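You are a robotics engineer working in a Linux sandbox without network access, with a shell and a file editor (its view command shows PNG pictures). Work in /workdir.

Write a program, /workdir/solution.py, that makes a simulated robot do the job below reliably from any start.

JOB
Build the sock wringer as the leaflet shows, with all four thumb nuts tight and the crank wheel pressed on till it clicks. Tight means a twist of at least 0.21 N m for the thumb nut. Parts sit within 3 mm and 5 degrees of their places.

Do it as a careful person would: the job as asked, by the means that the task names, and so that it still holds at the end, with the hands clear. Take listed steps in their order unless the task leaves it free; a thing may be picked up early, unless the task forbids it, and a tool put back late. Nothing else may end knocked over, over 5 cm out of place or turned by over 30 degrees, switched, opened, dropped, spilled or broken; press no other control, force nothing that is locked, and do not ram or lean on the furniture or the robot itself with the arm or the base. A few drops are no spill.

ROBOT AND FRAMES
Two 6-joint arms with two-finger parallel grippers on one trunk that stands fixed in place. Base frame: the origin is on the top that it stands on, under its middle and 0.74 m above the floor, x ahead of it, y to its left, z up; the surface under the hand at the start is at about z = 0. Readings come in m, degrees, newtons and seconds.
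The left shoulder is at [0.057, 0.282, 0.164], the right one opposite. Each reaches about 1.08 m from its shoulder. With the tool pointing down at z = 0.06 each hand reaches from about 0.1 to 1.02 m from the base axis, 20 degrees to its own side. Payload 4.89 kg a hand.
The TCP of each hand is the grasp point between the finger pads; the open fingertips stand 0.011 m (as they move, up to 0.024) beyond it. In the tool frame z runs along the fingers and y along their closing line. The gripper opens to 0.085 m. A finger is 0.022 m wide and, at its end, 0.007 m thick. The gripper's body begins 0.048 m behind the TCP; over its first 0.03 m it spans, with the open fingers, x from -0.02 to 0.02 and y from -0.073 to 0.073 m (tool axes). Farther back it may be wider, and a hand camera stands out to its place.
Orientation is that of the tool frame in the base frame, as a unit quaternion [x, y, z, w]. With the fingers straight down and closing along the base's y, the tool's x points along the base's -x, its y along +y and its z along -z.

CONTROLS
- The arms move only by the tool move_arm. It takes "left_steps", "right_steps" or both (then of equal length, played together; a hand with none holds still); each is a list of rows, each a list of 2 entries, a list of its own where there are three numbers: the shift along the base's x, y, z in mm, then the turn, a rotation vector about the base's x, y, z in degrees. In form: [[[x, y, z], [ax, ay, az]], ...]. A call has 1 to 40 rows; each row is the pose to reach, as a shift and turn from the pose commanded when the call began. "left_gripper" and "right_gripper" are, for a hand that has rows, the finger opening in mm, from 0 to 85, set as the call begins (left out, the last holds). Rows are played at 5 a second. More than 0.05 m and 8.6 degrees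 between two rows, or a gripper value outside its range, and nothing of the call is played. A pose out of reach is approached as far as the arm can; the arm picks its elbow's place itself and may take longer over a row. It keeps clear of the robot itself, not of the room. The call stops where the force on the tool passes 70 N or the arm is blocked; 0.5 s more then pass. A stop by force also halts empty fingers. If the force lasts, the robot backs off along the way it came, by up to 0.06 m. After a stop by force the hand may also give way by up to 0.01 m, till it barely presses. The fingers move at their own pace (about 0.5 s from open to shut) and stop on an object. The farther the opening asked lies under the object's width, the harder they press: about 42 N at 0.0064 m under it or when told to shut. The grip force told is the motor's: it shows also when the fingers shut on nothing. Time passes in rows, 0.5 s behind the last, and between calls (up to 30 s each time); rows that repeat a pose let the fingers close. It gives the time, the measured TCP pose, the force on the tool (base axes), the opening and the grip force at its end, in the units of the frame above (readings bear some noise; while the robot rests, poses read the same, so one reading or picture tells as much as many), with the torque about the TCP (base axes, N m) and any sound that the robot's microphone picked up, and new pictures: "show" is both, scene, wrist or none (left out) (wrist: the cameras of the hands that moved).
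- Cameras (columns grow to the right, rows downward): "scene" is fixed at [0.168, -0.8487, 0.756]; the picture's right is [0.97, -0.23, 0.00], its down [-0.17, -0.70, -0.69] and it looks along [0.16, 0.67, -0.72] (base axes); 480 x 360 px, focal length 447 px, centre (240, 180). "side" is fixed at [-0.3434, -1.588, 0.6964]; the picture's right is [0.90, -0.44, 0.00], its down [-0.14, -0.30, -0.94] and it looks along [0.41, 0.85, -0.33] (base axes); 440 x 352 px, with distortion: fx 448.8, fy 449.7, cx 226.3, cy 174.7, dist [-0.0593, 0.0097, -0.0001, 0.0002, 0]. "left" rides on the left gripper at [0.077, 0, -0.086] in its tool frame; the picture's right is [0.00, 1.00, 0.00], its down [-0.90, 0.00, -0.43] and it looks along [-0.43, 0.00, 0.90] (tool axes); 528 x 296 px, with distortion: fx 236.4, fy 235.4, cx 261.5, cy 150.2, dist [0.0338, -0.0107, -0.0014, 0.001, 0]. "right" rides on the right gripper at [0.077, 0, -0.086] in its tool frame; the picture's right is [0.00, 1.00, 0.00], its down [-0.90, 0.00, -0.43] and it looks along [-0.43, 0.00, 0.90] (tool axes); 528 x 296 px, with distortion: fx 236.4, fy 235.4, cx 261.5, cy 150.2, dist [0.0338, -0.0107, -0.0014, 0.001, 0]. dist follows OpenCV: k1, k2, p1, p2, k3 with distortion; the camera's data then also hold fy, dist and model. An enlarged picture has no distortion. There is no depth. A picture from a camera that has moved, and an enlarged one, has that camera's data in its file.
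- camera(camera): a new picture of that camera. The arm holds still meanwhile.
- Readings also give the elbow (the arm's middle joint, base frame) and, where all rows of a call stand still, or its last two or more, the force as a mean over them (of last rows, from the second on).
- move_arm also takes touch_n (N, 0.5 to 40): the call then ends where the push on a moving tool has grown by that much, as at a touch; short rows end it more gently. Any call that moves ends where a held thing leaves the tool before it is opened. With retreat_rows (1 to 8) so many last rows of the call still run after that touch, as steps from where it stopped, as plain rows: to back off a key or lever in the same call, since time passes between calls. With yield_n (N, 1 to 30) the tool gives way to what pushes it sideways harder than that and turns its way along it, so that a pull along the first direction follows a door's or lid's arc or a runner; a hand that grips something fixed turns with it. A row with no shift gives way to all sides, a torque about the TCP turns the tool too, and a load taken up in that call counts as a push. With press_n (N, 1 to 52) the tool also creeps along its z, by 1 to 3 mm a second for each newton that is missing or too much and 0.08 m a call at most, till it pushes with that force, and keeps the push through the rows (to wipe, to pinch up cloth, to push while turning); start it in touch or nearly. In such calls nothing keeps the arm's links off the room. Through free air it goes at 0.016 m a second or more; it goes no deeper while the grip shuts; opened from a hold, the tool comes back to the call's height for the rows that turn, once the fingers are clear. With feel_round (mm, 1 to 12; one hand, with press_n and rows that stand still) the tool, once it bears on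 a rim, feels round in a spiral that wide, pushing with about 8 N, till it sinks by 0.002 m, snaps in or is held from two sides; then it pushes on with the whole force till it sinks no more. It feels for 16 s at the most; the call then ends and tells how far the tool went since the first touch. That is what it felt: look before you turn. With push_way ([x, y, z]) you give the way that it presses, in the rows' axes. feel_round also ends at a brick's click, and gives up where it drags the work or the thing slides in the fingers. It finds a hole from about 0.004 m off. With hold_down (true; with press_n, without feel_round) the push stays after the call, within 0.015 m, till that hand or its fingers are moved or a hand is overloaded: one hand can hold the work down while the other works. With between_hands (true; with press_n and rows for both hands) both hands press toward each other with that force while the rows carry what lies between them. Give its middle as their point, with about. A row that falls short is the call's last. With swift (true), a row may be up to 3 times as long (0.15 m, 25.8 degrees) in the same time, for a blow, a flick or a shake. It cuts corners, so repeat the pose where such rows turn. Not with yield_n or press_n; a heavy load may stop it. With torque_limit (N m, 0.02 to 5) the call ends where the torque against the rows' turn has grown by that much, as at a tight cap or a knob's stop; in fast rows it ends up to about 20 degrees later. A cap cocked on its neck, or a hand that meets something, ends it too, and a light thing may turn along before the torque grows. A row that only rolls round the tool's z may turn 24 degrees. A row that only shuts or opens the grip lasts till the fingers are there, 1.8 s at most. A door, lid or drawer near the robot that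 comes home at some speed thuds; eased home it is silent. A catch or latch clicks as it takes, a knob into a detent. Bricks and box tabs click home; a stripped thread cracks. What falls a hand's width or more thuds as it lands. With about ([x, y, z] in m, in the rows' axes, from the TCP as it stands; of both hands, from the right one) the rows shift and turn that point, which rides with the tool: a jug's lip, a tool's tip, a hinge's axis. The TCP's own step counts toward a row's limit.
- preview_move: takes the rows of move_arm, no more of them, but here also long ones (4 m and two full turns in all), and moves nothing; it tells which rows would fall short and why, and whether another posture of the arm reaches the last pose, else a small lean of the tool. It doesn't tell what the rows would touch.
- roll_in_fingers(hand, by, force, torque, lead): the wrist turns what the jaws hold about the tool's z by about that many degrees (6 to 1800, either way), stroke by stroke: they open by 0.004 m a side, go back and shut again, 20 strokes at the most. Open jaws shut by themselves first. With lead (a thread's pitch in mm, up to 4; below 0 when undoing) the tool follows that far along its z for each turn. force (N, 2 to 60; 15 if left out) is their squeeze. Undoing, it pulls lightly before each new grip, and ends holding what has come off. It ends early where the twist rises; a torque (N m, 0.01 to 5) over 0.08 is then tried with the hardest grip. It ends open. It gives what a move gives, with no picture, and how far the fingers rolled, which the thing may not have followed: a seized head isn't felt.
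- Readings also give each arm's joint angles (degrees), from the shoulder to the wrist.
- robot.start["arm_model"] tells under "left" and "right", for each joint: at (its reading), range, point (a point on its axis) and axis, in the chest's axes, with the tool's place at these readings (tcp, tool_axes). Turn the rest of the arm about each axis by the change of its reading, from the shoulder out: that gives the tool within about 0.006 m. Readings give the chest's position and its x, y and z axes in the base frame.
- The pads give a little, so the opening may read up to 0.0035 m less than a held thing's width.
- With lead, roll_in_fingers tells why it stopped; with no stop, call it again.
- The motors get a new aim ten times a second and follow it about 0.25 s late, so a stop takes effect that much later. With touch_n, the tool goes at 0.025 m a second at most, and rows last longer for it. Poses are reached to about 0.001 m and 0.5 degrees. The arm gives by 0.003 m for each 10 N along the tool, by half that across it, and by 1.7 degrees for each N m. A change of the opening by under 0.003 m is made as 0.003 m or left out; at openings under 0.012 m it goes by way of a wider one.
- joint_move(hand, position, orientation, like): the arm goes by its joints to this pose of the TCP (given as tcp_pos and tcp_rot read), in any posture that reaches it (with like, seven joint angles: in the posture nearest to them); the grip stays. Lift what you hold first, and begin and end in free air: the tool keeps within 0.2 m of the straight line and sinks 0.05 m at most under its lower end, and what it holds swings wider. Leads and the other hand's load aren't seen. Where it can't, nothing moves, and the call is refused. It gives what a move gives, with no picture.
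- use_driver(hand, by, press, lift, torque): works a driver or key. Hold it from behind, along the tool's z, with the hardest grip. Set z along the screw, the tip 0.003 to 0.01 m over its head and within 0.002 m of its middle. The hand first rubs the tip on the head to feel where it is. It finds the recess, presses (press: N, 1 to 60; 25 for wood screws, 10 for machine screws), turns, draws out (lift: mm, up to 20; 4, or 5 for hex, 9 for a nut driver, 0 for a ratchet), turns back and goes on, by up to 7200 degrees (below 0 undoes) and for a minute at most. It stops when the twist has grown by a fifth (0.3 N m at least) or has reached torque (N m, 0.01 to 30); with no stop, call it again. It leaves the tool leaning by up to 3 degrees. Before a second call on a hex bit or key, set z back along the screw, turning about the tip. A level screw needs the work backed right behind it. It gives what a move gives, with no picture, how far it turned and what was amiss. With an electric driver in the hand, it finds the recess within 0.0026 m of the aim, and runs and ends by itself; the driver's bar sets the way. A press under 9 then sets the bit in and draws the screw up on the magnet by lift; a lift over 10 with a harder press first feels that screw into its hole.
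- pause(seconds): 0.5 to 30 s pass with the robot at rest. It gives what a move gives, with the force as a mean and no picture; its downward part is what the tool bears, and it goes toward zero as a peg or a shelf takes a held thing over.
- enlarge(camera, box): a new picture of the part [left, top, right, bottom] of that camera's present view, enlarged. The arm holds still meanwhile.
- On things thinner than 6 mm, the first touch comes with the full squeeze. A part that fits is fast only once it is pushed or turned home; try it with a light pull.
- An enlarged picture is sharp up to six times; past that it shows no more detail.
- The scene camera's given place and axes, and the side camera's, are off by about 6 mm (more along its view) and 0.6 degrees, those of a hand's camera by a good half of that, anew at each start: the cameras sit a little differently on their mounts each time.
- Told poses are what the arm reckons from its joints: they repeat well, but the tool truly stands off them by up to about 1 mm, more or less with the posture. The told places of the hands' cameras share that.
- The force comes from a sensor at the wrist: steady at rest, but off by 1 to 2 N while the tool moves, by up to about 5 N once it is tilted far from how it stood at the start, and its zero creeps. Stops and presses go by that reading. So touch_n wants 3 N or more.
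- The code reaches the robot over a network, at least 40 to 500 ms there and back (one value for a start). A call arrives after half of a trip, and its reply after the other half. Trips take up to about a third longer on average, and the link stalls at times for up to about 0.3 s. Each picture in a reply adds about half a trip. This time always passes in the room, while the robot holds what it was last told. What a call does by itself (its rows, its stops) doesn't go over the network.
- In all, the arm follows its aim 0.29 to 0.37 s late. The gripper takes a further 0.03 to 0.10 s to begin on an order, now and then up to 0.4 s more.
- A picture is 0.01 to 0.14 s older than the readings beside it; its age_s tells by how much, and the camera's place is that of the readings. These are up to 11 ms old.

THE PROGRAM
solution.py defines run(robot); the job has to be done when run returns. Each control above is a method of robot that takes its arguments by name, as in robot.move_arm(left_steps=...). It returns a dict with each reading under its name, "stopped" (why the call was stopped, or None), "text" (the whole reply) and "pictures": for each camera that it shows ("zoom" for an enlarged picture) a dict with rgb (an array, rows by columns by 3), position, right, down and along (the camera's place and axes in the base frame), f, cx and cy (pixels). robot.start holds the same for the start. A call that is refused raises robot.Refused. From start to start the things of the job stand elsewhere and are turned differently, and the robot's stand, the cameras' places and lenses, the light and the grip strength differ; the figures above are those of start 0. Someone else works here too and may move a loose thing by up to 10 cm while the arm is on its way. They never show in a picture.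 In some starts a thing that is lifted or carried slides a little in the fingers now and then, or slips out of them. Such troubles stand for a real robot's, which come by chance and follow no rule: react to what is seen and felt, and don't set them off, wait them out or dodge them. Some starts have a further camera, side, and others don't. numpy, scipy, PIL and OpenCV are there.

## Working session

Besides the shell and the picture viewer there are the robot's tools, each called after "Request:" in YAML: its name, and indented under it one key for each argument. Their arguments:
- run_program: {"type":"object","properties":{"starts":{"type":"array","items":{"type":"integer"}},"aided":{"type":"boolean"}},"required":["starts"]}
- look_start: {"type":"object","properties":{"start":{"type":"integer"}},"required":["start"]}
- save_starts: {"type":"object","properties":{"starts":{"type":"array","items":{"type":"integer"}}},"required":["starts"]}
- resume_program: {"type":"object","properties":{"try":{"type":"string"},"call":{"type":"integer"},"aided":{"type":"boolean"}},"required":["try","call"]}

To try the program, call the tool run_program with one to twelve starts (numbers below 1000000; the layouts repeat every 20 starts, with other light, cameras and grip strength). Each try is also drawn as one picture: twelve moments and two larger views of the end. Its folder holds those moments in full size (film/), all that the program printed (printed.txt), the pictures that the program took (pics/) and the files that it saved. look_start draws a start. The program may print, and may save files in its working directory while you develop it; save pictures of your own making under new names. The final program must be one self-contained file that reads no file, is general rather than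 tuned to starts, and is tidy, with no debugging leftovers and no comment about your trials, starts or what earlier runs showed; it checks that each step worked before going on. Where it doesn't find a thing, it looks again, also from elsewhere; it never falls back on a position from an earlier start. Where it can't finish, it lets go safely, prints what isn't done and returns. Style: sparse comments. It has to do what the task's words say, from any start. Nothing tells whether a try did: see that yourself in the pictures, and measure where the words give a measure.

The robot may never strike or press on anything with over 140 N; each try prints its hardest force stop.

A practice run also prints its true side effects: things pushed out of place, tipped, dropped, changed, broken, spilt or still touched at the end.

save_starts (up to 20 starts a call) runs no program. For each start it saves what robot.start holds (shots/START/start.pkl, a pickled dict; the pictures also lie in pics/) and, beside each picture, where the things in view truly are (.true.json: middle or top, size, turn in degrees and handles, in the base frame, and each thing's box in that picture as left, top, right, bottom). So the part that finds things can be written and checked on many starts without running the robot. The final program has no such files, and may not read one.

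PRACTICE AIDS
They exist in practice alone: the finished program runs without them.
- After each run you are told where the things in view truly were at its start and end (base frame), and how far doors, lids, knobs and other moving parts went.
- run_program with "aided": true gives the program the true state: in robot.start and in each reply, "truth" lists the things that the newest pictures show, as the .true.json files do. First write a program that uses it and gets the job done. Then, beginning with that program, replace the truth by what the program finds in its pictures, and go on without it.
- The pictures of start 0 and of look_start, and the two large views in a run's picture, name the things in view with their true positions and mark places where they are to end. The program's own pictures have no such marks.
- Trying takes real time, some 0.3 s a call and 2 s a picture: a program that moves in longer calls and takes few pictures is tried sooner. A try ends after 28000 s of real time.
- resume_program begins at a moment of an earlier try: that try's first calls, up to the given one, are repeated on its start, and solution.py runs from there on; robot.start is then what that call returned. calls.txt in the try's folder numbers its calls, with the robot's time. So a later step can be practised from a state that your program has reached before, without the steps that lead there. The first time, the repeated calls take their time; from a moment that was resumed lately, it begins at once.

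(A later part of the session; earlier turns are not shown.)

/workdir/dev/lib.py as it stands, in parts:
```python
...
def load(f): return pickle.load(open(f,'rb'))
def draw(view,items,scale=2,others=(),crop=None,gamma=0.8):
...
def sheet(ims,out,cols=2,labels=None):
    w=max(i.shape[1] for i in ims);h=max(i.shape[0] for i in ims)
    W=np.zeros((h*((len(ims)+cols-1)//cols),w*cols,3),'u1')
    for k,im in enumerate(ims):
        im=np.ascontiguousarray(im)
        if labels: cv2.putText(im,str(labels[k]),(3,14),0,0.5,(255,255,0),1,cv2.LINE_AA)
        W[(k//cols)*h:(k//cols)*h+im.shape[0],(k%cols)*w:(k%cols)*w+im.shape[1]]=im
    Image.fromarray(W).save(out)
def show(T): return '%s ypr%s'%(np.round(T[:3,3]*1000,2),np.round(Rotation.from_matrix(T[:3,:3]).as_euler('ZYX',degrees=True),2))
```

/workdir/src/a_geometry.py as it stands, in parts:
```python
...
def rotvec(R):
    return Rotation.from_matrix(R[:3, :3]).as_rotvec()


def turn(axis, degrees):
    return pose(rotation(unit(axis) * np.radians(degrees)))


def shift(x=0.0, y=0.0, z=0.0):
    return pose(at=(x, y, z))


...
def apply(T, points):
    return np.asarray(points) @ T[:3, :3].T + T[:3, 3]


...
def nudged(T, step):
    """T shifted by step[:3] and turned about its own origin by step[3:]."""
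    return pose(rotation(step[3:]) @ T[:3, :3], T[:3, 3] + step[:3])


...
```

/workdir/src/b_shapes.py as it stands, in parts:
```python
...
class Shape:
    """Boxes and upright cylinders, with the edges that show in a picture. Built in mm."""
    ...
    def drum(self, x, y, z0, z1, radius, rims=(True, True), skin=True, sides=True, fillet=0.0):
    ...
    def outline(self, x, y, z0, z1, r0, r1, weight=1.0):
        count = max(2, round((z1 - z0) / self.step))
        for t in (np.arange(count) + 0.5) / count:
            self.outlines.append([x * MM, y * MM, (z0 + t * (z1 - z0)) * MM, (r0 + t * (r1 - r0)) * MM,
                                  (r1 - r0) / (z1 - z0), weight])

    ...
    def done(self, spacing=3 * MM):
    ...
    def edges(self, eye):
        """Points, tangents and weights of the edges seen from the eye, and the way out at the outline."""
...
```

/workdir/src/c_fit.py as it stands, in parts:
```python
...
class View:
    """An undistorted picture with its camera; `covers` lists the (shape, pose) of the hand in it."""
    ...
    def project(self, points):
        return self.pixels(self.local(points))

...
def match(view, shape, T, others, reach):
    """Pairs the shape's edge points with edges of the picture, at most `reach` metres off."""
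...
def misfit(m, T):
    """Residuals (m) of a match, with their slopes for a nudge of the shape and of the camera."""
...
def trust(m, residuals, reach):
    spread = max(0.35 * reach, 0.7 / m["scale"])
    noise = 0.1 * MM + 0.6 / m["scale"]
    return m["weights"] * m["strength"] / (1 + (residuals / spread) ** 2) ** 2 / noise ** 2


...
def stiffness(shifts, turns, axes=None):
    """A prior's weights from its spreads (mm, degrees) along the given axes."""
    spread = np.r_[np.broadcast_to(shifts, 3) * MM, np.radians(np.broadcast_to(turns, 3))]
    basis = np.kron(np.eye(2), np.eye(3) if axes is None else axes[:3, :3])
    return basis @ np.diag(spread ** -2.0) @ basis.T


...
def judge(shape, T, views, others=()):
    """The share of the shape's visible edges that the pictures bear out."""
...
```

```bash
cd /workdir; ls runs/009_start0 runs/004_start0 runs/005_start0 pics | head -150; cat dev/explore_lib.py dev/t1.py dev/t2.py; cat solution.py
```

```text
pics:
a.png
b.png
leaf.png
leafa.png
leafb.png
m0.png
m1.png

runs/004_start0:
a0.pkl
a1.pkl
a2.pkl
a3.pkl
a4.pkl
a5.pkl
a6.pkl
a7.pkl
a8.pkl
a9.pkl
b0.pkl
b1.pkl
b2.pkl
b3.pkl
b4.pkl
b5.pkl
b6.pkl
b7.pkl
b8.pkl
b9.pkl
c0.pkl
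c1.pkl
calls.txt
film
film.png
pics
printed.txt
solution.py

runs/005_start0:
back00.pkl
calls.txt
film
film.png
front00.pkl
front25.pkl
front40.pkl
front60.pkl
front85.pkl
own00.pkl
own25.pkl
own40.pkl
own60.pkl
own85.pkl
pics
printed.txt
side00.pkl
side00b.pkl
side85.pkl
solution.py

runs/009_start0:
bridge_0.pkl
bridge_1.pkl
bridge_2.pkl
cal0.pkl
cal1.pkl
cal2.pkl
cal3.pkl
cal4.pkl
cal5.pkl
cal6.pkl
cal7.pkl
cal8.pkl
calls.txt
crank_0.pkl
crank_1.pkl
crank_2.pkl
crank_3.pkl
drive_0.pkl
drive_1.pkl
film
film.png
leaf0.pkl
leaf1.pkl
pics
printed.txt
rib0.pkl
rib1.pkl
rib2.pkl
solution.py
tray_0.pkl
tray_1.pkl
import numpy as np, pickle, os, sys, time
from scipy.spatial.transform import Rotation as Rot
from PIL import Image

DOWN = Rot.from_quat([0,1,0,0])
CAMP=np.array([0.077,0,-0.086]); CAMA=np.array([-0.43,0,0.903])
def rz(a): return Rot.from_euler('z',a,degrees=True)
def ry(a): return Rot.from_euler('y',a,degrees=True)
def rx(a): return Rot.from_euler('x',a,degrees=True)
class X:
    def __init__(s,robot):
        s.robot=robot; st=robot.start
        s.cmd = {h:(np.array(st[h+'_tcp_pos']), Rot.from_quat(st[h+'_tcp_rot'])) for h in ('left','right')}
        s.last=st; s.n=0
    def go(s,h,p,R,**k):
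        p0,R0 = s.cmd[h]
        d = np.array(p)-p0; rv=(R*R0.inv()).as_rotvec(degrees=True)
        n=int(max(1,np.ceil(np.linalg.norm(d)/0.04),np.ceil(np.linalg.norm(rv)/8)))
        rows=[[list(d*1000*(i+1)/n),list(rv*(i+1)/n)] for i in range(n)]
        r=s.robot.move_arm(**{h+'_steps':rows},**k)
        if r['stopped']: print('stopped',r['stopped'])
        s.cmd[h]=(np.array(p),R); s.last=r
        e=np.linalg.norm(np.array(r[h+'_tcp_pos'])-p)
        if e>0.002: print('off',e,r['text'])
        return r
    def view(s,h,target,dist,yaw=0,lean=0):
        # lean: camera axis from vertical
        R=rz(yaw)*ry(25.46-lean)*DOWN
        c=np.array(target)-dist*R.apply(CAMA)
        return s.go(h,c-R.apply(CAMP),R)
    def zoomat(s,h,name,P,width):
        r=s.last; R=Rot.from_quat(r[h+'_tcp_rot']); c=np.array(r[h+'_tcp_pos'])+R.apply(CAMP)
        d=R.inv().apply(np.array(P)-c)
        z=d@CAMA; u=261.5+236.4*d[1]/z; v=150.2+236.4*(d@np.array([-0.903,0,-0.43]))/z
        w=max(88,width/z*236.4); hh=w*296/528
        box=[max(0,u-w/2),max(0,v-hh/2),min(528,u+w/2),min(296,v+hh/2)]
        r=s.robot.enlarge(camera=h,box=[int(b) for b in box])
        z=r['pictures']['zoom']; z['truth']=r.get('truth'); z['tcp']=(s.last[h+'_tcp_pos'],s.last[h+'_tcp_rot'])
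        pickle.dump(z,open(name+'.pkl','wb'))
        return z
exec(open('/workdir/dev/lib.py').read())
d='runs/009_start0/'
views=[View(load(d+f'cal{i}.pkl'),np.eye(4)) for i in range(9)]
B=shift(0.34,-0.141)@turn(EZ,-83)
t=time.time();mount,F=calibrate(B,views);print(time.time()-t)
print(show(mount),show(F.pose),F.support)
for v in views:
    f=fit(SHAPES['base'],F.pose,[v],reaches=(1.5,1,.6,.5)); g=fit(SHAPES['base'],F.pose,[v],reaches=(1.5,1,.6,.5),prior=FLAT)
    print(show(f.pose),round(f.support,2),show(g.pose),round(g.support,2))
pickle.dump((mount,F.pose),open('data/mount0.pkl','wb'))
vs=[views[1],views[7]]+[View(load(d+f'rib{i}.pkl'),mount) for i in range(3)]
sheet([draw(v,[(SHAPES['base'],F.pose)],1.7) for v in vs],'pics/a.png')
exec(open('/workdir/dev/lib.py').read())
from scipy.optimize import minimize
d='runs/009_start0/'
views=[View(load(d+f'cal{i}.pkl'),np.eye(4)) for i in range(9)]+[View(load(d+f'rib{i}.pkl'),np.eye(4)) for i in range(3)]
def mk(L,W,H,r,sx,sy,sr):
    s=Shape(5); s.box((0,0,H/2),(L,W,H),fillet=r)
    for x,y in itertools.product((-sx,sx),(-sy,sy)):
        s.drum(x,y,H,139,sr,rims=(False,False),skin=False,sides=False); s.outline(x,y,H+5,120,sr,sr,0.6)
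    return s.done(0.02)
B=shift(0.34,-0.141)@turn(EZ,-83)
f0=[v.f for v in views]; c0=[v.centre.copy() for v in views]
def ev(p,verbose=False):
    SHAPES['base']=mk(*p[:7])
    for v,f,c in zip(views,f0,c0): v.f=f*(1+p[7]/100); v.centre=c+p[8]
    mount,F=calibrate(B,views)
    if verbose: print(p,show(mount),show(F.pose),F.support)
    return F.support
p=np.array([220,110,12,2,80,29,3,0,0.]); best=ev(p,True)
for step in (1,1,.5,.25):
    for i in range(9):
        for sg in (1,-1):
            while True:
                q=p.copy(); q[i]+=sg*step*(0.5 if i>=4 else 1); s=ev(q)
                if s>best+1e-3: best,p=s,q
                else: break
    ev(p,True)
ims=[cv2.resize(views[i].rgb,None,fx=1.2,fy=1.2) for i in (3,8)]
S=load('data/survey1.pkl')['views']
for z in S:
    v=View(z,np.eye(4)); px=v.project(np.array([0.389-0.055,-0.146,0.006]))
    if v.inside(px,20): ims.append(cv2.resize(v.rgb,None,fx=1.2,fy=1.2))
sheet(ims,'pics/a.png',3)
import numpy as np, pickle, os, sys, time
from scipy.spatial.transform import Rotation as Rot
from PIL import Image

DOWN = Rot.from_quat([0,1,0,0])
CAMP=np.array([0.077,0,-0.086]); CAMA=np.array([-0.43,0,0.903])
def rz(a): return Rot.from_euler('z',a,degrees=True)
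def ry(a): return Rot.from_euler('y',a,degrees=True)
def rx(a): return Rot.from_euler('x',a,degrees=True)
class X:
    def __init__(s,robot):
        s.robot=robot; st=robot.start
        s.cmd = {h:(np.array(st[h+'_tcp_pos']), Rot.from_quat(st[h+'_tcp_rot'])) for h in ('left','right')}
        s.last=st; s.n=0
    def go(s,h,p,R,**k):
        p0,R0 = s.cmd[h]
        d = np.array(p)-p0; rv=(R*R0.inv()).as_rotvec(degrees=True)
        n=int(max(1,np.ceil(np.linalg.norm(d)/0.04),np.ceil(np.linalg.norm(rv)/8)))
        rows=[[list(d*1000*(i+1)/n),list(rv*(i+1)/n)] for i in range(n)]
        r=s.robot.move_arm(**{h+'_steps':rows},**k)
        if r['stopped']: print('stopped',r['stopped'])
        s.cmd[h]=(np.array(p),R); s.last=r
        e=np.linalg.norm(np.array(r[h+'_tcp_pos'])-p)
        if e>0.002: print('off',e,r['text'])
        return r
    def view(s,h,target,dist,yaw=0,lean=0):
        # lean: camera axis from vertical
        R=rz(yaw)*ry(25.46-lean)*DOWN
        c=np.array(target)-dist*R.apply(CAMA)
        return s.go(h,c-R.apply(CAMP),R)
    def zoomat(s,h,name,P,width):
        r=s.last; R=Rot.from_quat(r[h+'_tcp_rot']); c=np.array(r[h+'_tcp_pos'])+R.apply(CAMP)
        d=R.inv().apply(np.array(P)-c)
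        z=d@CAMA; u=261.5+236.4*d[1]/z; v=150.2+236.4*(d@np.array([-0.903,0,-0.43]))/z
        w=max(88,width/z*236.4); hh=w*296/528
        box=[max(0,u-w/2),max(0,v-hh/2),min(528,u+w/2),min(296,v+hh/2)]
        r=s.robot.enlarge(camera=h,box=[int(b) for b in box])
        z=r['pictures']['zoom']; z['truth']=r.get('truth'); z['tcp']=(s.last[h+'_tcp_pos'],s.last[h+'_tcp_rot'])
        pickle.dump(z,open(name+'.pkl','wb'))
        return z
def run(robot):
    x=X(robot)
    x.go('left',[0.45,0.45,0.32],DOWN)
    B=np.array([0.34,-0.141,0.012])
    x.go('right',[0.36,-0.19,0.33],DOWN)
    i=0
    for yaw,lean,dist in [(7,0,0.33),(7,35,0.33),(-83,15,0.33),(-143,15,0.33),(-83,40,0.33),(7,20,0.36),(97,15,0.33),(97,40,0.33),(157,15,0.34)]:
        x.view('right',B,dist,yaw,lean); x.view('right',B,dist,yaw,lean)
        x.zoomat('right','cal%d'%i,B,0.34 if abs(yaw)<20 else 0.46); i+=1
    x.go('right',[0.36,-0.19,0.33],rz(80)*DOWN)
    # part views
    def two(name,P,w,views):
        for k,(yaw,lean,dist) in enumerate(views):
            x.view('right',P,dist,yaw,lean); x.view('right',P,dist,yaw,lean)
            x.zoomat('right','%s_%d'%(name,k),P,w)
    x.go('right',[0.36,-0.3,0.3],DOWN)
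    two('crank',[0.487,-0.515,0.028],0.13,[(0,10,0.22),(0,60,0.22),(45,78,0.3),(90,50,0.22)])
    x.go('right',[0.4,-0.45,0.2],DOWN)
    two('bridge',[0.378,-0.425,0.019],0.23,[(0,10,0.22),(0,50,0.22),(80,40,0.25)])
    two('drive',[0.29,-0.433,0.026],0.23,[(0,10,0.22),(40,30,0.22)])
    two('tray',[0.477,-0.385,0.013],0.17,[(0,10,0.22),(0,60,0.22)])
    x.go('right',[0.36,-0.3,0.3],DOWN)
    x.view('right',B,0.3,7,55);x.view('right',B,0.3,7,55)
    x.zoomat('right','rib0',B+[0,-0.06,0],0.13)
    x.zoomat('right','rib1',B+[-0.04,0.08,0],0.13)
    x.zoomat('right','rib2',B+[-0.02,-0.08,0.115],0.07)
    x.go('right',[0.36,-0.3,0.3],DOWN)
    # leaflet
    x.go('right',[0.36,-0.14,0.42],DOWN);x.go('right',[0.36,-0.14,0.42],DOWN)
    x.zoomat('right','leaf0',[0.55,-0.14,0.1],1.0)
    x.go('right',[0.45,-0.55,0.3],rz(60)*ry(-25)*DOWN);x.go('right',[0.45,-0.55,0.3],rz(60)*ry(-25)*DOWN)
    x.zoomat('right','leaf1',[0.6,-0.25,0.1],0.8)
    x.go('right',[0.42,-0.6,0.2],DOWN)
    for o in (85,40,0):
        x.go('right',[0.40,-0.62,0.045],DOWN,right_gripper=o)
        x.go('right',[0.40,-0.62,0.045],DOWN)
        r=robot.move_arm(right_steps=[[[0,0,-2*(k+1)],[0,0,0]] for k in range(22)],touch_n=4)
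        print(o,r['stopped'],r['right_tcp_pos'],r['right_wrist_force'])
        r=robot.pause(seconds=0.5); print(r['right_tcp_pos'],r['right_wrist_force'])
        x.cmd['right']=(np.array(r['right_tcp_pos']),DOWN)
    x.go('right',[0.40,-0.62,0.1],DOWN)
```

View /workdir/start0/pics/000_scene.png

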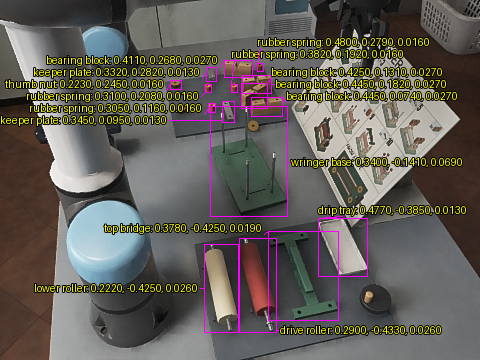

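```bash
cd /workdir; cat > dev/t3.py <<'E'
exec(open('/workdir/dev/lib.py').read())
d='runs/009_start0/'
ims=[cv2.resize(load(d+n+'.pkl')['rgb'],None,fx=1.5,fy=1.5,interpolation=cv2.INTER_CUBIC) for n in ('cal0','cal1','rib0','rib1','rib2','cal4')]
sheet(ims,'pics/a.png',2)
for n in ('cal0','rib0','rib2'):
    z=load(d+n+'.pkl'); print({k:v for k,v in z.items() if k not in('rgb','truth')})
print(load(d+'cal0.pkl')['truth'])
E
python dev/t3.py; cat start0/pics/000_right.json
```

```text
{'position': array([ 0.3403, -0.1412,  0.3416]), 'right': array([-0.1249,  0.9922, -0.001 ]), 'down': array([ 0.9922,  0.1249, -0.0013]), 'along': array([-0.0012, -0.0012, -1.    ]), 'f': 514.2, 'cx': 265.3, 'cy': 148.2, 'age_s': 0.109, 'tcp': ([0.3719, -0.1371, 0.231], [-0.06, 0.973, -0.014, -0.22])}
{'position': array([ 0.116 , -0.1702,  0.2006]), 'right': array([-0.1246,  0.9922, -0.0015]), 'down': array([0.6645, 0.0846, 0.7425]), 'along': array([ 0.7368,  0.0915, -0.6699]), 'f': 1171.9, 'cx': 500.7, 'cy': 126.6, 'age_s': 0.104, 'tcp': ([0.2191, -0.1573, 0.1508], [-0.061, 0.979, 0.011, 0.195])}
{'position': array([ 0.116 , -0.1702,  0.2006]), 'right': array([-0.1246,  0.9922, -0.0016]), 'down': array([0.6645, 0.0847, 0.7424]), 'along': array([ 0.7368,  0.0915, -0.6699]), 'f': 1428.3, 'cx': 818.1, 'cy': -408.3, 'age_s': 0.085, 'tcp': ([0.2191, -0.1573, 0.1508], [-0.061, 0.979, 0.011, 0.195])}
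None
{"position": [0.4499, -0.1926, 0.4083], "right": [-0.0003, 1.0, 0.0005], "down": [0.903, 0.0001, 0.4296], "along": [0.4297, 0.0006, -0.903], "f": 236.4, "cx": 261.5, "cy": 150.2, "fy": 235.4, "dist": [0.0338, -0.0107, -0.0014, 0.001, 0], "model": "radial", "age_s": 0.098}
```

View /workdir/pics/a.png

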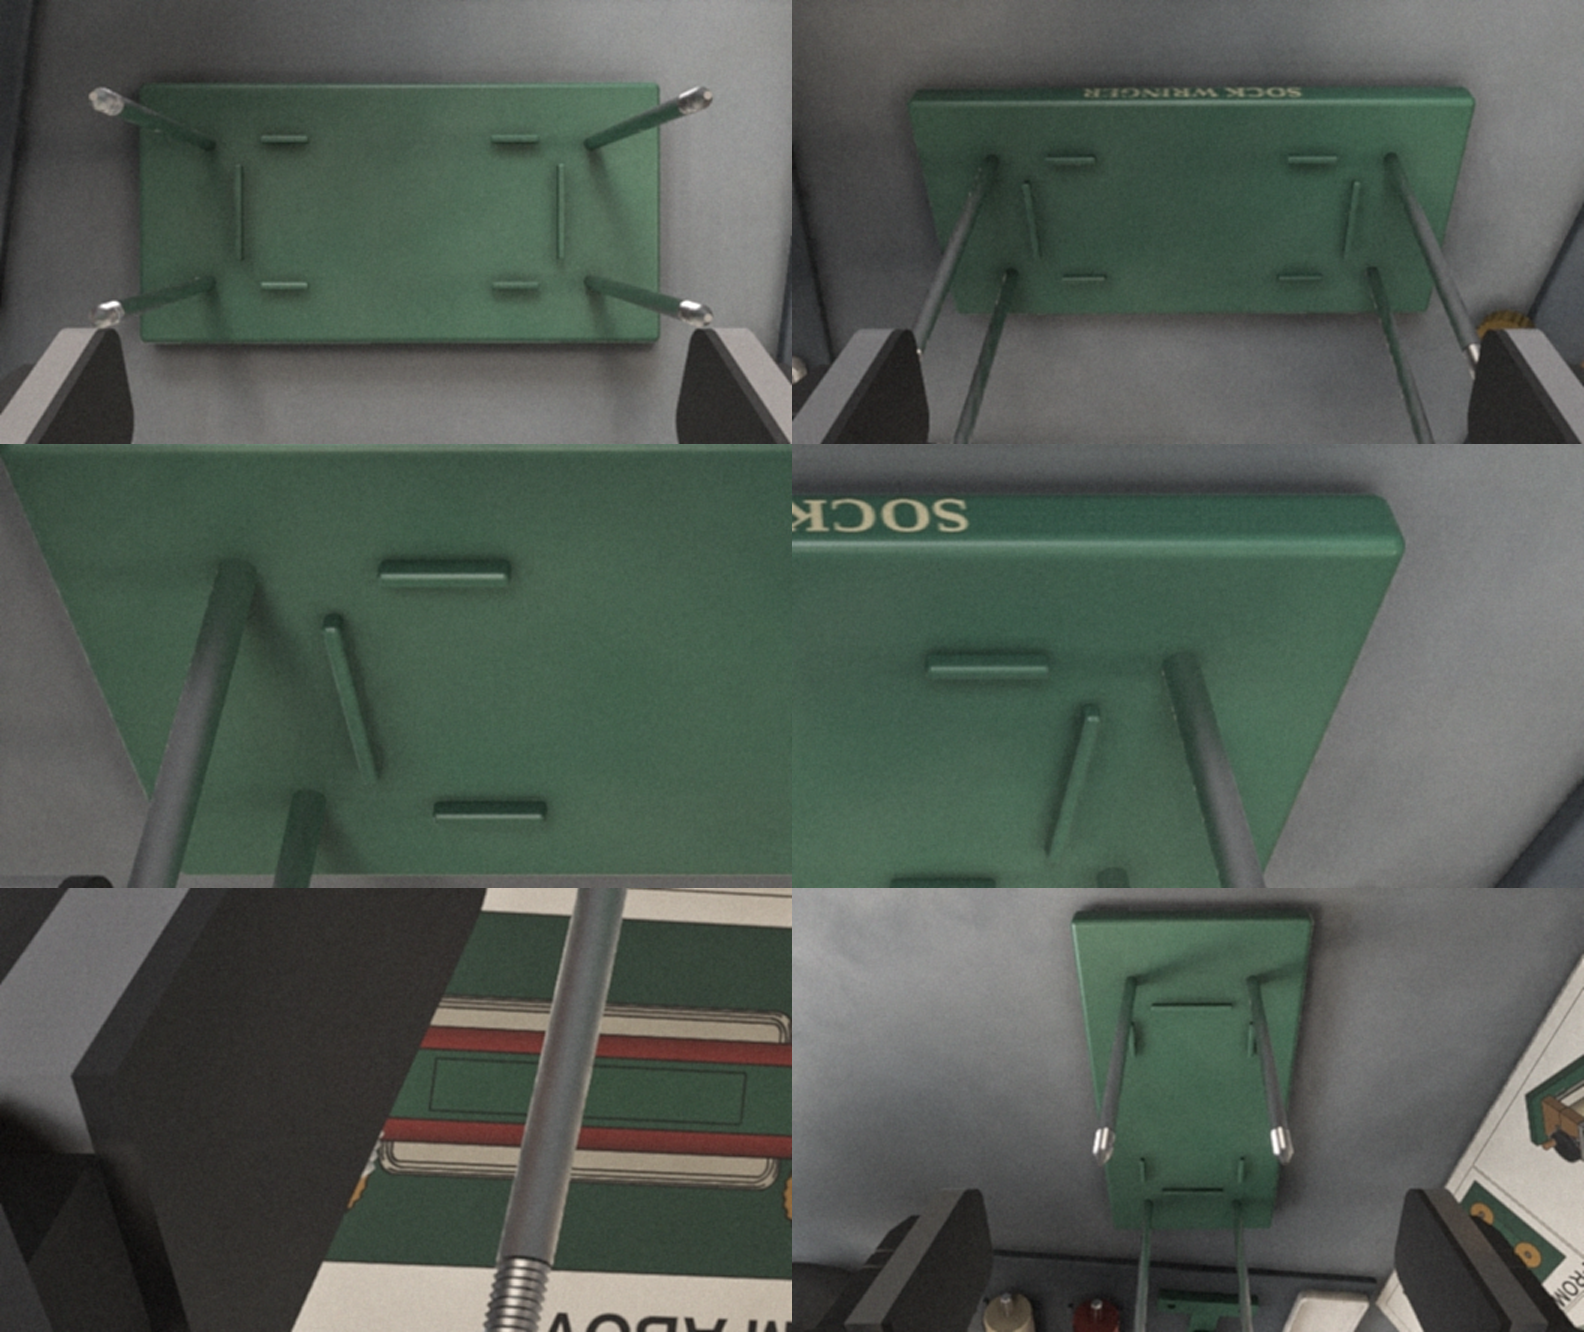

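```bash
cd /workdir; cat > dev/dims.py <<'E'
from scipy.spatial import cKDTree
def fit_dims(make,p0,T0s,views,free,mount=np.eye(4),fit_mount=False,fit_f=False,fit_c=False,prior=LOOSE,reaches=(2,1.5,1.2,1,.7,.7,.5,.5),sig=2.0,others=(),verbose=True):
    """views: list of (view,index of pose)"""
    p=dict(p0); Ts=[T.copy() for T in T0s]; n=len(Ts); fs=0; c=np.zeros(2)
    for v,_ in views:
        if not hasattr(v,'f0'): v.f0=v.f; v.c0=v.centre.copy()
    N=6*n+6+3+len(free)
    for reach in np.array(reaches)*MM:
        def setv():
            for v,_ in views:
                v.pose=v.told@mount
                if fit_f or fit_c: v.f=v.f0*(1+fs); v.centre=v.c0+c
        setv()
        S=make(**p); S2=[make(**{**p,k:p[k]+0.02}) for k in free]
        H=np.zeros((N,N)); b=np.zeros(N); rs=[];ws=[]
        for i in range(n):
            H[6*i:6*i+6,6*i:6*i+6]=prior; b[6*i:6*i+6]=prior@np.r_[Ts[i][:3,3]-T0s[i][:3,3],rotvec(Ts[i]@inv(T0s[i]))]
        o=6*n
        P=stiffness(4,0.5) if fit_mount else np.eye(6)*1e16
        H[o:o+6,o:o+6]=P
        if fit_mount: b[o:o+6]=P@np.r_[mount[:3,3],rotvec(mount)]
        H[o+6,o+6]=1/0.02**2 if fit_f else 1e16; H[o+7,o+7]=H[o+8,o+8]=1/2**2 if fit_c else 1e16
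        for j,k in enumerate(free): H[o+9+j,o+9+j]=1/sig**2; b[o+9+j]=(p[k]-p0[k])/sig**2
        for v,i in views:
            m=match(v,S,Ts[i],others,reach)
            if not m: continue
            r,J,C=misfit(m,Ts[i]); A=np.zeros((len(r),N)); A[:,6*i:6*i+6]=J; A[:,o:o+6]=C
            px=v.project(apply(Ts[i],m['own']))
            A[:,o+6]=np.sum((px-v.centre)*m['normals'],1)/m['scale']; A[:,o+7:o+9]=m['normals']/m['scale']
            for j,s2 in enumerate(S2):
                own2=s2.edges(apply(inv(Ts[i]),v.eye))[0]; dd,ix=cKDTree(own2).query(m['own'])
                d=np.sum((v.project(apply(Ts[i],own2[ix]))-px)*m['normals'],1)/m['scale']/0.02
                A[:,o+9+j]=d*(dd<0.1*MM)
            w=trust(m,r,reach); H+=(A.T*w)@A; b+=(A.T*w)@r; rs.append(r); ws.append(m['strength']*m['weights'])
        st=-np.linalg.solve(H,b)*1.3
        Ts=[nudged(Ts[i],st[6*i:6*i+6]) for i in range(n)]; mount=mount@nudged(np.eye(4),st[o:o+6]); fs+=st[o+6]; c+=st[o+7:o+9]
        for j,k in enumerate(free): p[k]+=st[o+9+j]
    setv(); sd=np.sqrt(np.diag(np.linalg.inv(H)))
    r=np.concatenate(rs); w=np.concatenate(ws)
    if verbose:
        print(' '.join('%s=%.2f(%.2f)'%(k,p[k],sd[o+9+j]) for j,k in enumerate(free)))
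        if fit_mount: print('mount',show(mount),'f %.2f%%'%(fs*100),'c',c)
        print([show(T) for T in Ts],'medres %.3f'%(np.median(np.abs(r[w>0.3]))*1000),'support',np.round([judge(make(**p),Ts[i],[v],others).support for v,i in views],2))
    return p,Ts,mount
E
cat > dev/t4.py <<'E'
exec(open('/workdir/dev/lib.py').read());exec(open('/workdir/dev/dims.py').read())
d='runs/009_start0/'
views=[View(load(d+f'cal{i}.pkl'),np.eye(4)) for i in range(9)]+[View(load(d+f'rib{i}.pkl'),np.eye(4)) for i in range(3)]
def mk(L,W,z0,z1,r,sx,sy,sr,rx,ry,ex,rh):
    s=Shape(3); s.box((0,0,(z0+z1)/2),(L,W,z1-z0),fillet=r)
    for x,y in itertools.product((-sx,sx),(-sy,sy)):
        s.drum(x,y,z1,139,sr,rims=(False,False),skin=False,sides=False); s.outline(x,y,z1+5,118,sr,sr,0.6)
    return s.done(0.02)
B=shift(0.34,-0.141)@turn(EZ,-83)
mount,B=load('data/mount0.pkl')
p0=dict(L=220,W=110,z0=2,z1=14,r=2,sx=80,sy=29,sr=3,rx=50,ry=31,ex=68,rh=3)
R=(3,3,2,2,1.5,1.5,1.2,1,1,.7,.7,.7,.5,.5,.5,.5)
FL=stiffness((20,20,0.02),(.01,.01,5))
for ff,fc,free in [(0,0,'z0 z1 r sx sy sr'),(1,0,'z0 z1 r sx sy sr'),(1,1,'z0 z1 r sx sy sr'),(0,0,'L W z0 z1 r sx sy sr')]:
    for v in views:
        if hasattr(v,'f0'): v.f=v.f0; v.centre=v.c0.copy()
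    p,Ts,m=fit_dims(mk,p0,[B],[(v,0) for v in views],free.split(),mount,True,ff,fc,FL,R)
sheet([draw(views[i],[(mk(**p),Ts[0])],1.5) for i in (0,1,4,7,9,10)],'pics/a.png')
import json,glob
seen={}
for f in glob.glob('shots/*/pics/*.true.json')+glob.glob('shots/*/*.true.json'):
    J=json.load(open(f))
    for t in (J if isinstance(J,list) else J.get('things',[])):
        seen.setdefault(t['name'],[]).append(t)
for k,v in seen.items(): print(k,v[0])
E
python dev/t4.py
```

```text
z0=2.62(0.18) z1=14.67(0.12) r=3.61(0.29) sx=79.57(0.06) sy=28.82(0.03) sr=2.80(0.02)
mount [-1.66  4.73  3.98] ypr[0.   0.07 0.18] f 0.00% c [0. 0.]
['[ 340.01 -141.81    0.  ] ypr[-82.77  -0.     0.  ]'] medres 0.198 support [0.73 0.57 0.65 0.84 0.55 0.6  0.68 0.67 0.85 0.77 0.73 0.59]
z0=2.30(0.19) z1=14.83(0.14) r=3.88(0.30) sx=79.63(0.06) sy=28.86(0.03) sr=2.79(0.02)
mount [-1.84  4.54  0.54] ypr[-0.03  0.1   0.13] f 1.14% c [0. 0.]
['[ 340.02 -141.79    0.  ] ypr[-82.73  -0.01  -0.  ]'] medres 0.196 support [0.73 0.59 0.65 0.84 0.56 0.6  0.69 0.67 0.86 0.76 0.74 0.58]
z0=2.24(0.20) z1=15.12(0.16) r=4.08(0.30) sx=79.62(0.06) sy=28.86(0.03) sr=2.78(0.02)
mount [-2.    4.41  1.73] ypr[-0.14  0.22  0.07] f 0.75% c [0.6876 0.2914]
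['[ 340.02 -141.71    0.  ] ypr[-82.61  -0.    -0.  ]'] medres 0.179 support [0.73 0.57 0.66 0.84 0.57 0.62 0.68 0.68 0.86 0.72 0.71 0.69]
L=222.73(0.55) W=111.19(0.27) z0=2.56(0.21) z1=14.89(0.16) r=3.20(0.35) sx=80.60(0.22) sy=29.21(0.08) sr=2.82(0.02)
mount [-1.7   4.49 -0.44] ypr[0.04 0.07 0.11] f 0.00% c [0. 0.]
['[ 340.02 -141.79    0.  ] ypr[-82.79  -0.01   0.  ]'] medres 0.198 support [0.74 0.58 0.65 0.84 0.55 0.59 0.69 0.67 0.86 0.76 0.7  0.65]
wringer base {'name': 'wringer base', 'centre': [0.38, -0.153, 0.069], 'size': [0.22, 0.11, 0.139], 'yaw': 118.0, 'tilt': 0, 'foot_top_z': [0.0, 0.139], 'box': [206, 164, 261, 213]}
bearing block {'name': 'bearing block', 'centre': [0.486, 0.26, 0.027], 'size': [0.018, 0.08, 0.037], 'yaw': -169.0, 'tilt': 0, 'foot_top_z': [0.008, 0.045], 'box': [189, 150, 204, 161]}
rubber spring {'name': 'rubber spring', 'centre': [0.45, 0.016, 0.008], 'size': [0.018, 0.018, 0.016], 'yaw': 176.0, 'tilt': 90, 'foot_top_z': [-0.003, 0.02]}
keeper plate {'name': 'keeper plate', 'centre': [0.357, 0.19, 0.013], 'size': [0.018, 0.08, 0.01], 'yaw': 19.0, 'tilt': 0, 'foot_top_z': [0.008, 0.018], 'box': [180, 169, 189, 175]}
lower roller {'name': 'lower roller', 'centre': [0.222, -0.425, 0.026], 'size': [0.036, 0.036, 0.182], 'yaw': -180.0, 'tilt': 90, 'foot_top_z': [0.006, 0.046], 'box': [224, 226, 258, 254]}
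drive roller {'name': 'drive roller', 'centre': [0.29, -0.433, 0.026], 'size': [0.036, 0.036, 0.198], 'yaw': -180.0, 'tilt': 90, 'foot_top_z': [0.006, 0.046], 'box': [239, 220, 277, 248]}
top bridge {'name': 'top bridge', 'centre': [0.378, -0.425, 0.019], 'size': [0.178, 0.08, 0.022], 'yaw': -90.0, 'tilt': 0, 'foot_top_z': [0.008, 0.03], 'box': [251, 213, 301, 244]}
drip tray {'name': 'drip tray', 'centre': [0.477, -0.385, 0.013], 'size': [0.128, 0.056, 0.01], 'yaw': -90.0, 'tilt': 0, 'foot_top_z': [0.008, 0.018], 'box': [272, 206, 305, 225]}
thumb nut {'name': 'thumb nut', 'centre': [0.223, 0.245, 0.016], 'size': [0.028, 0.028, 0.015], 'yaw': -90.0, 'tilt': 0, 'foot_top_z': [0.008, 0.023], 'box': [145, 171, 152, 176]}
```

View /workdir/pics/a.png

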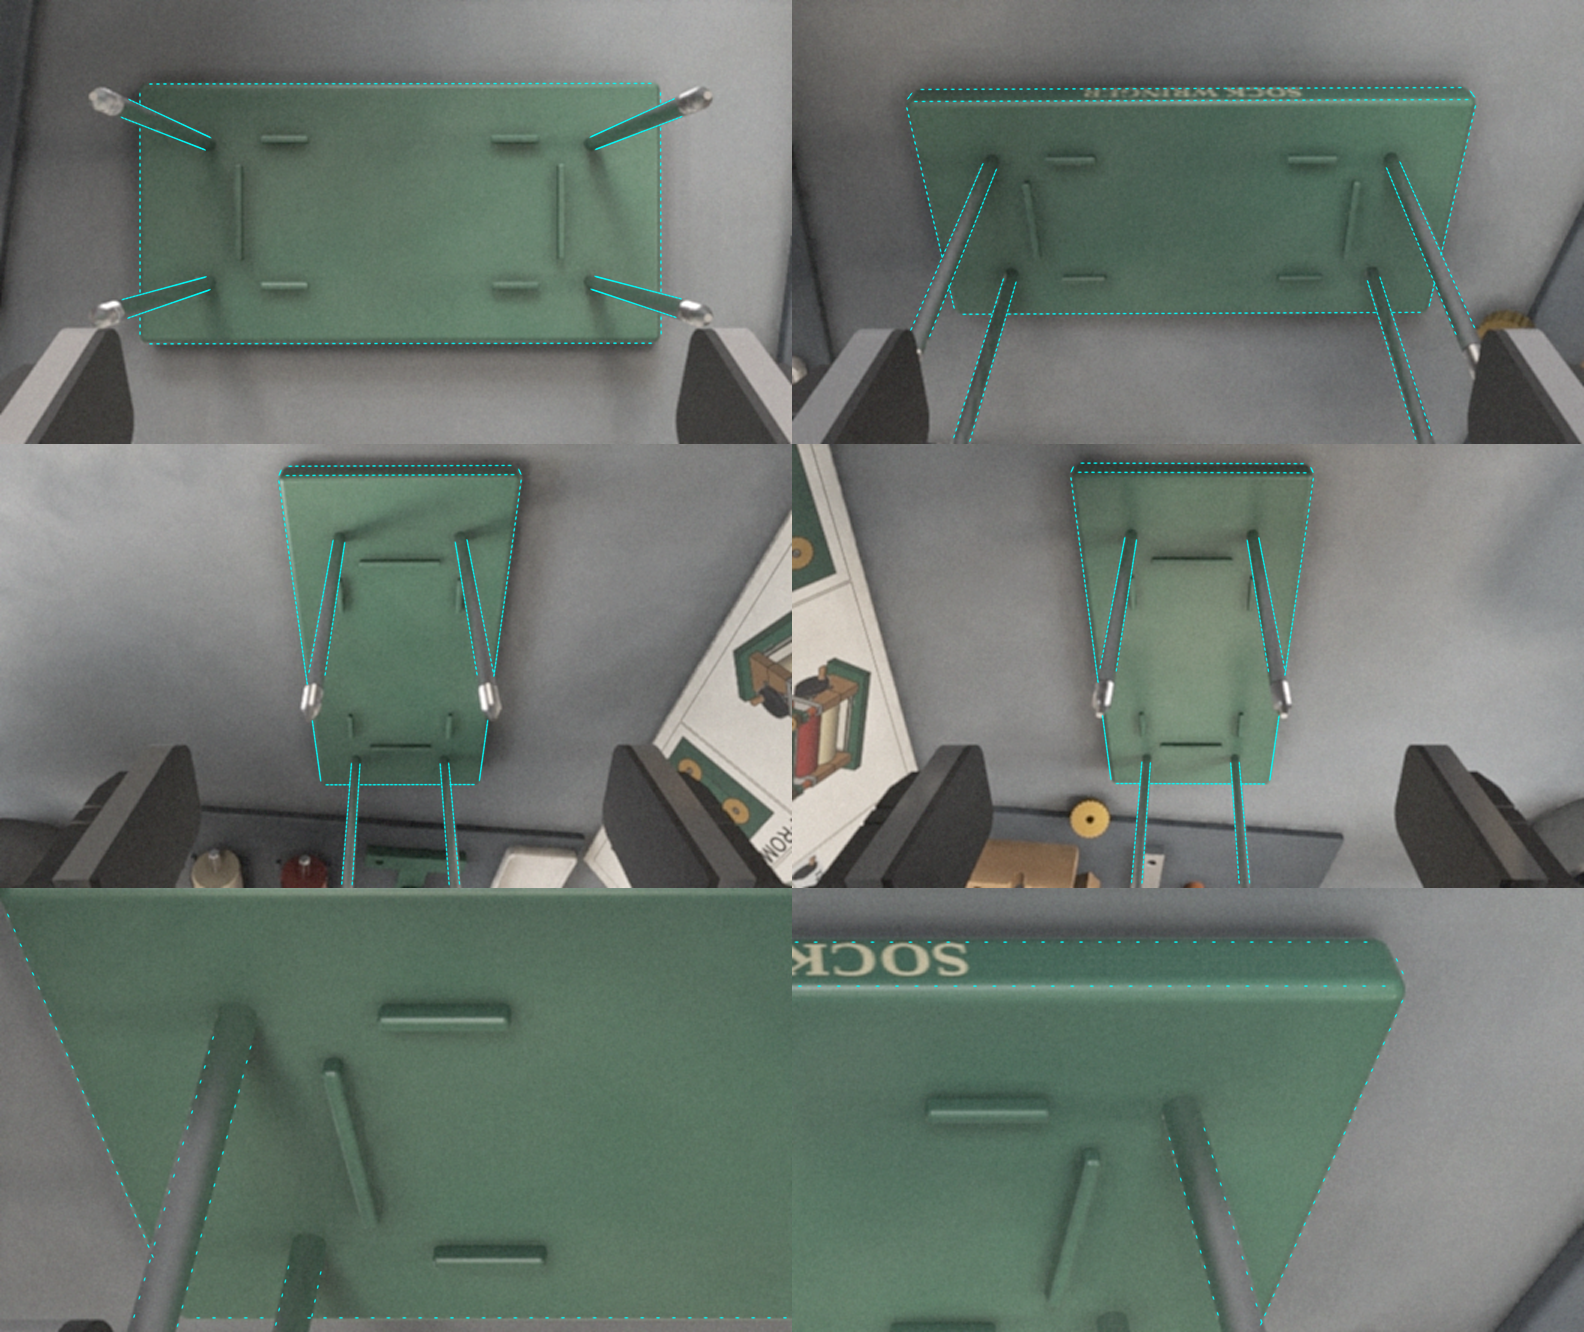

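```bash
cd /workdir; cat > dev/t3.py <<'E'
exec(open('/workdir/dev/lib.py').read())
d='runs/009_start0/'
def g(f,s=1.0): 
    im=cv2.resize(load(f)['rgb'],None,fx=s,fy=s,interpolation=cv2.INTER_CUBIC); return (255*(im/255.)**0.7).astype('u1')
N=['crank_0','crank_1','crank_2','crank_3','bridge_0','bridge_1','bridge_2','drive_0','drive_1','tray_0','tray_1']
sheet([g(d+n+'.pkl') for n in N],'pics/a.png',3,N)
N=['a0','a1','a2','a3','a4','a5','b4','b5','b6','b7','b8','b9','c0','c1','a9']
sheet([g('runs/004_start0/'+n+'.pkl') for n in N],'pics/b.png',3,N)
E
python dev/t3.py
```

```text
(no output)
```

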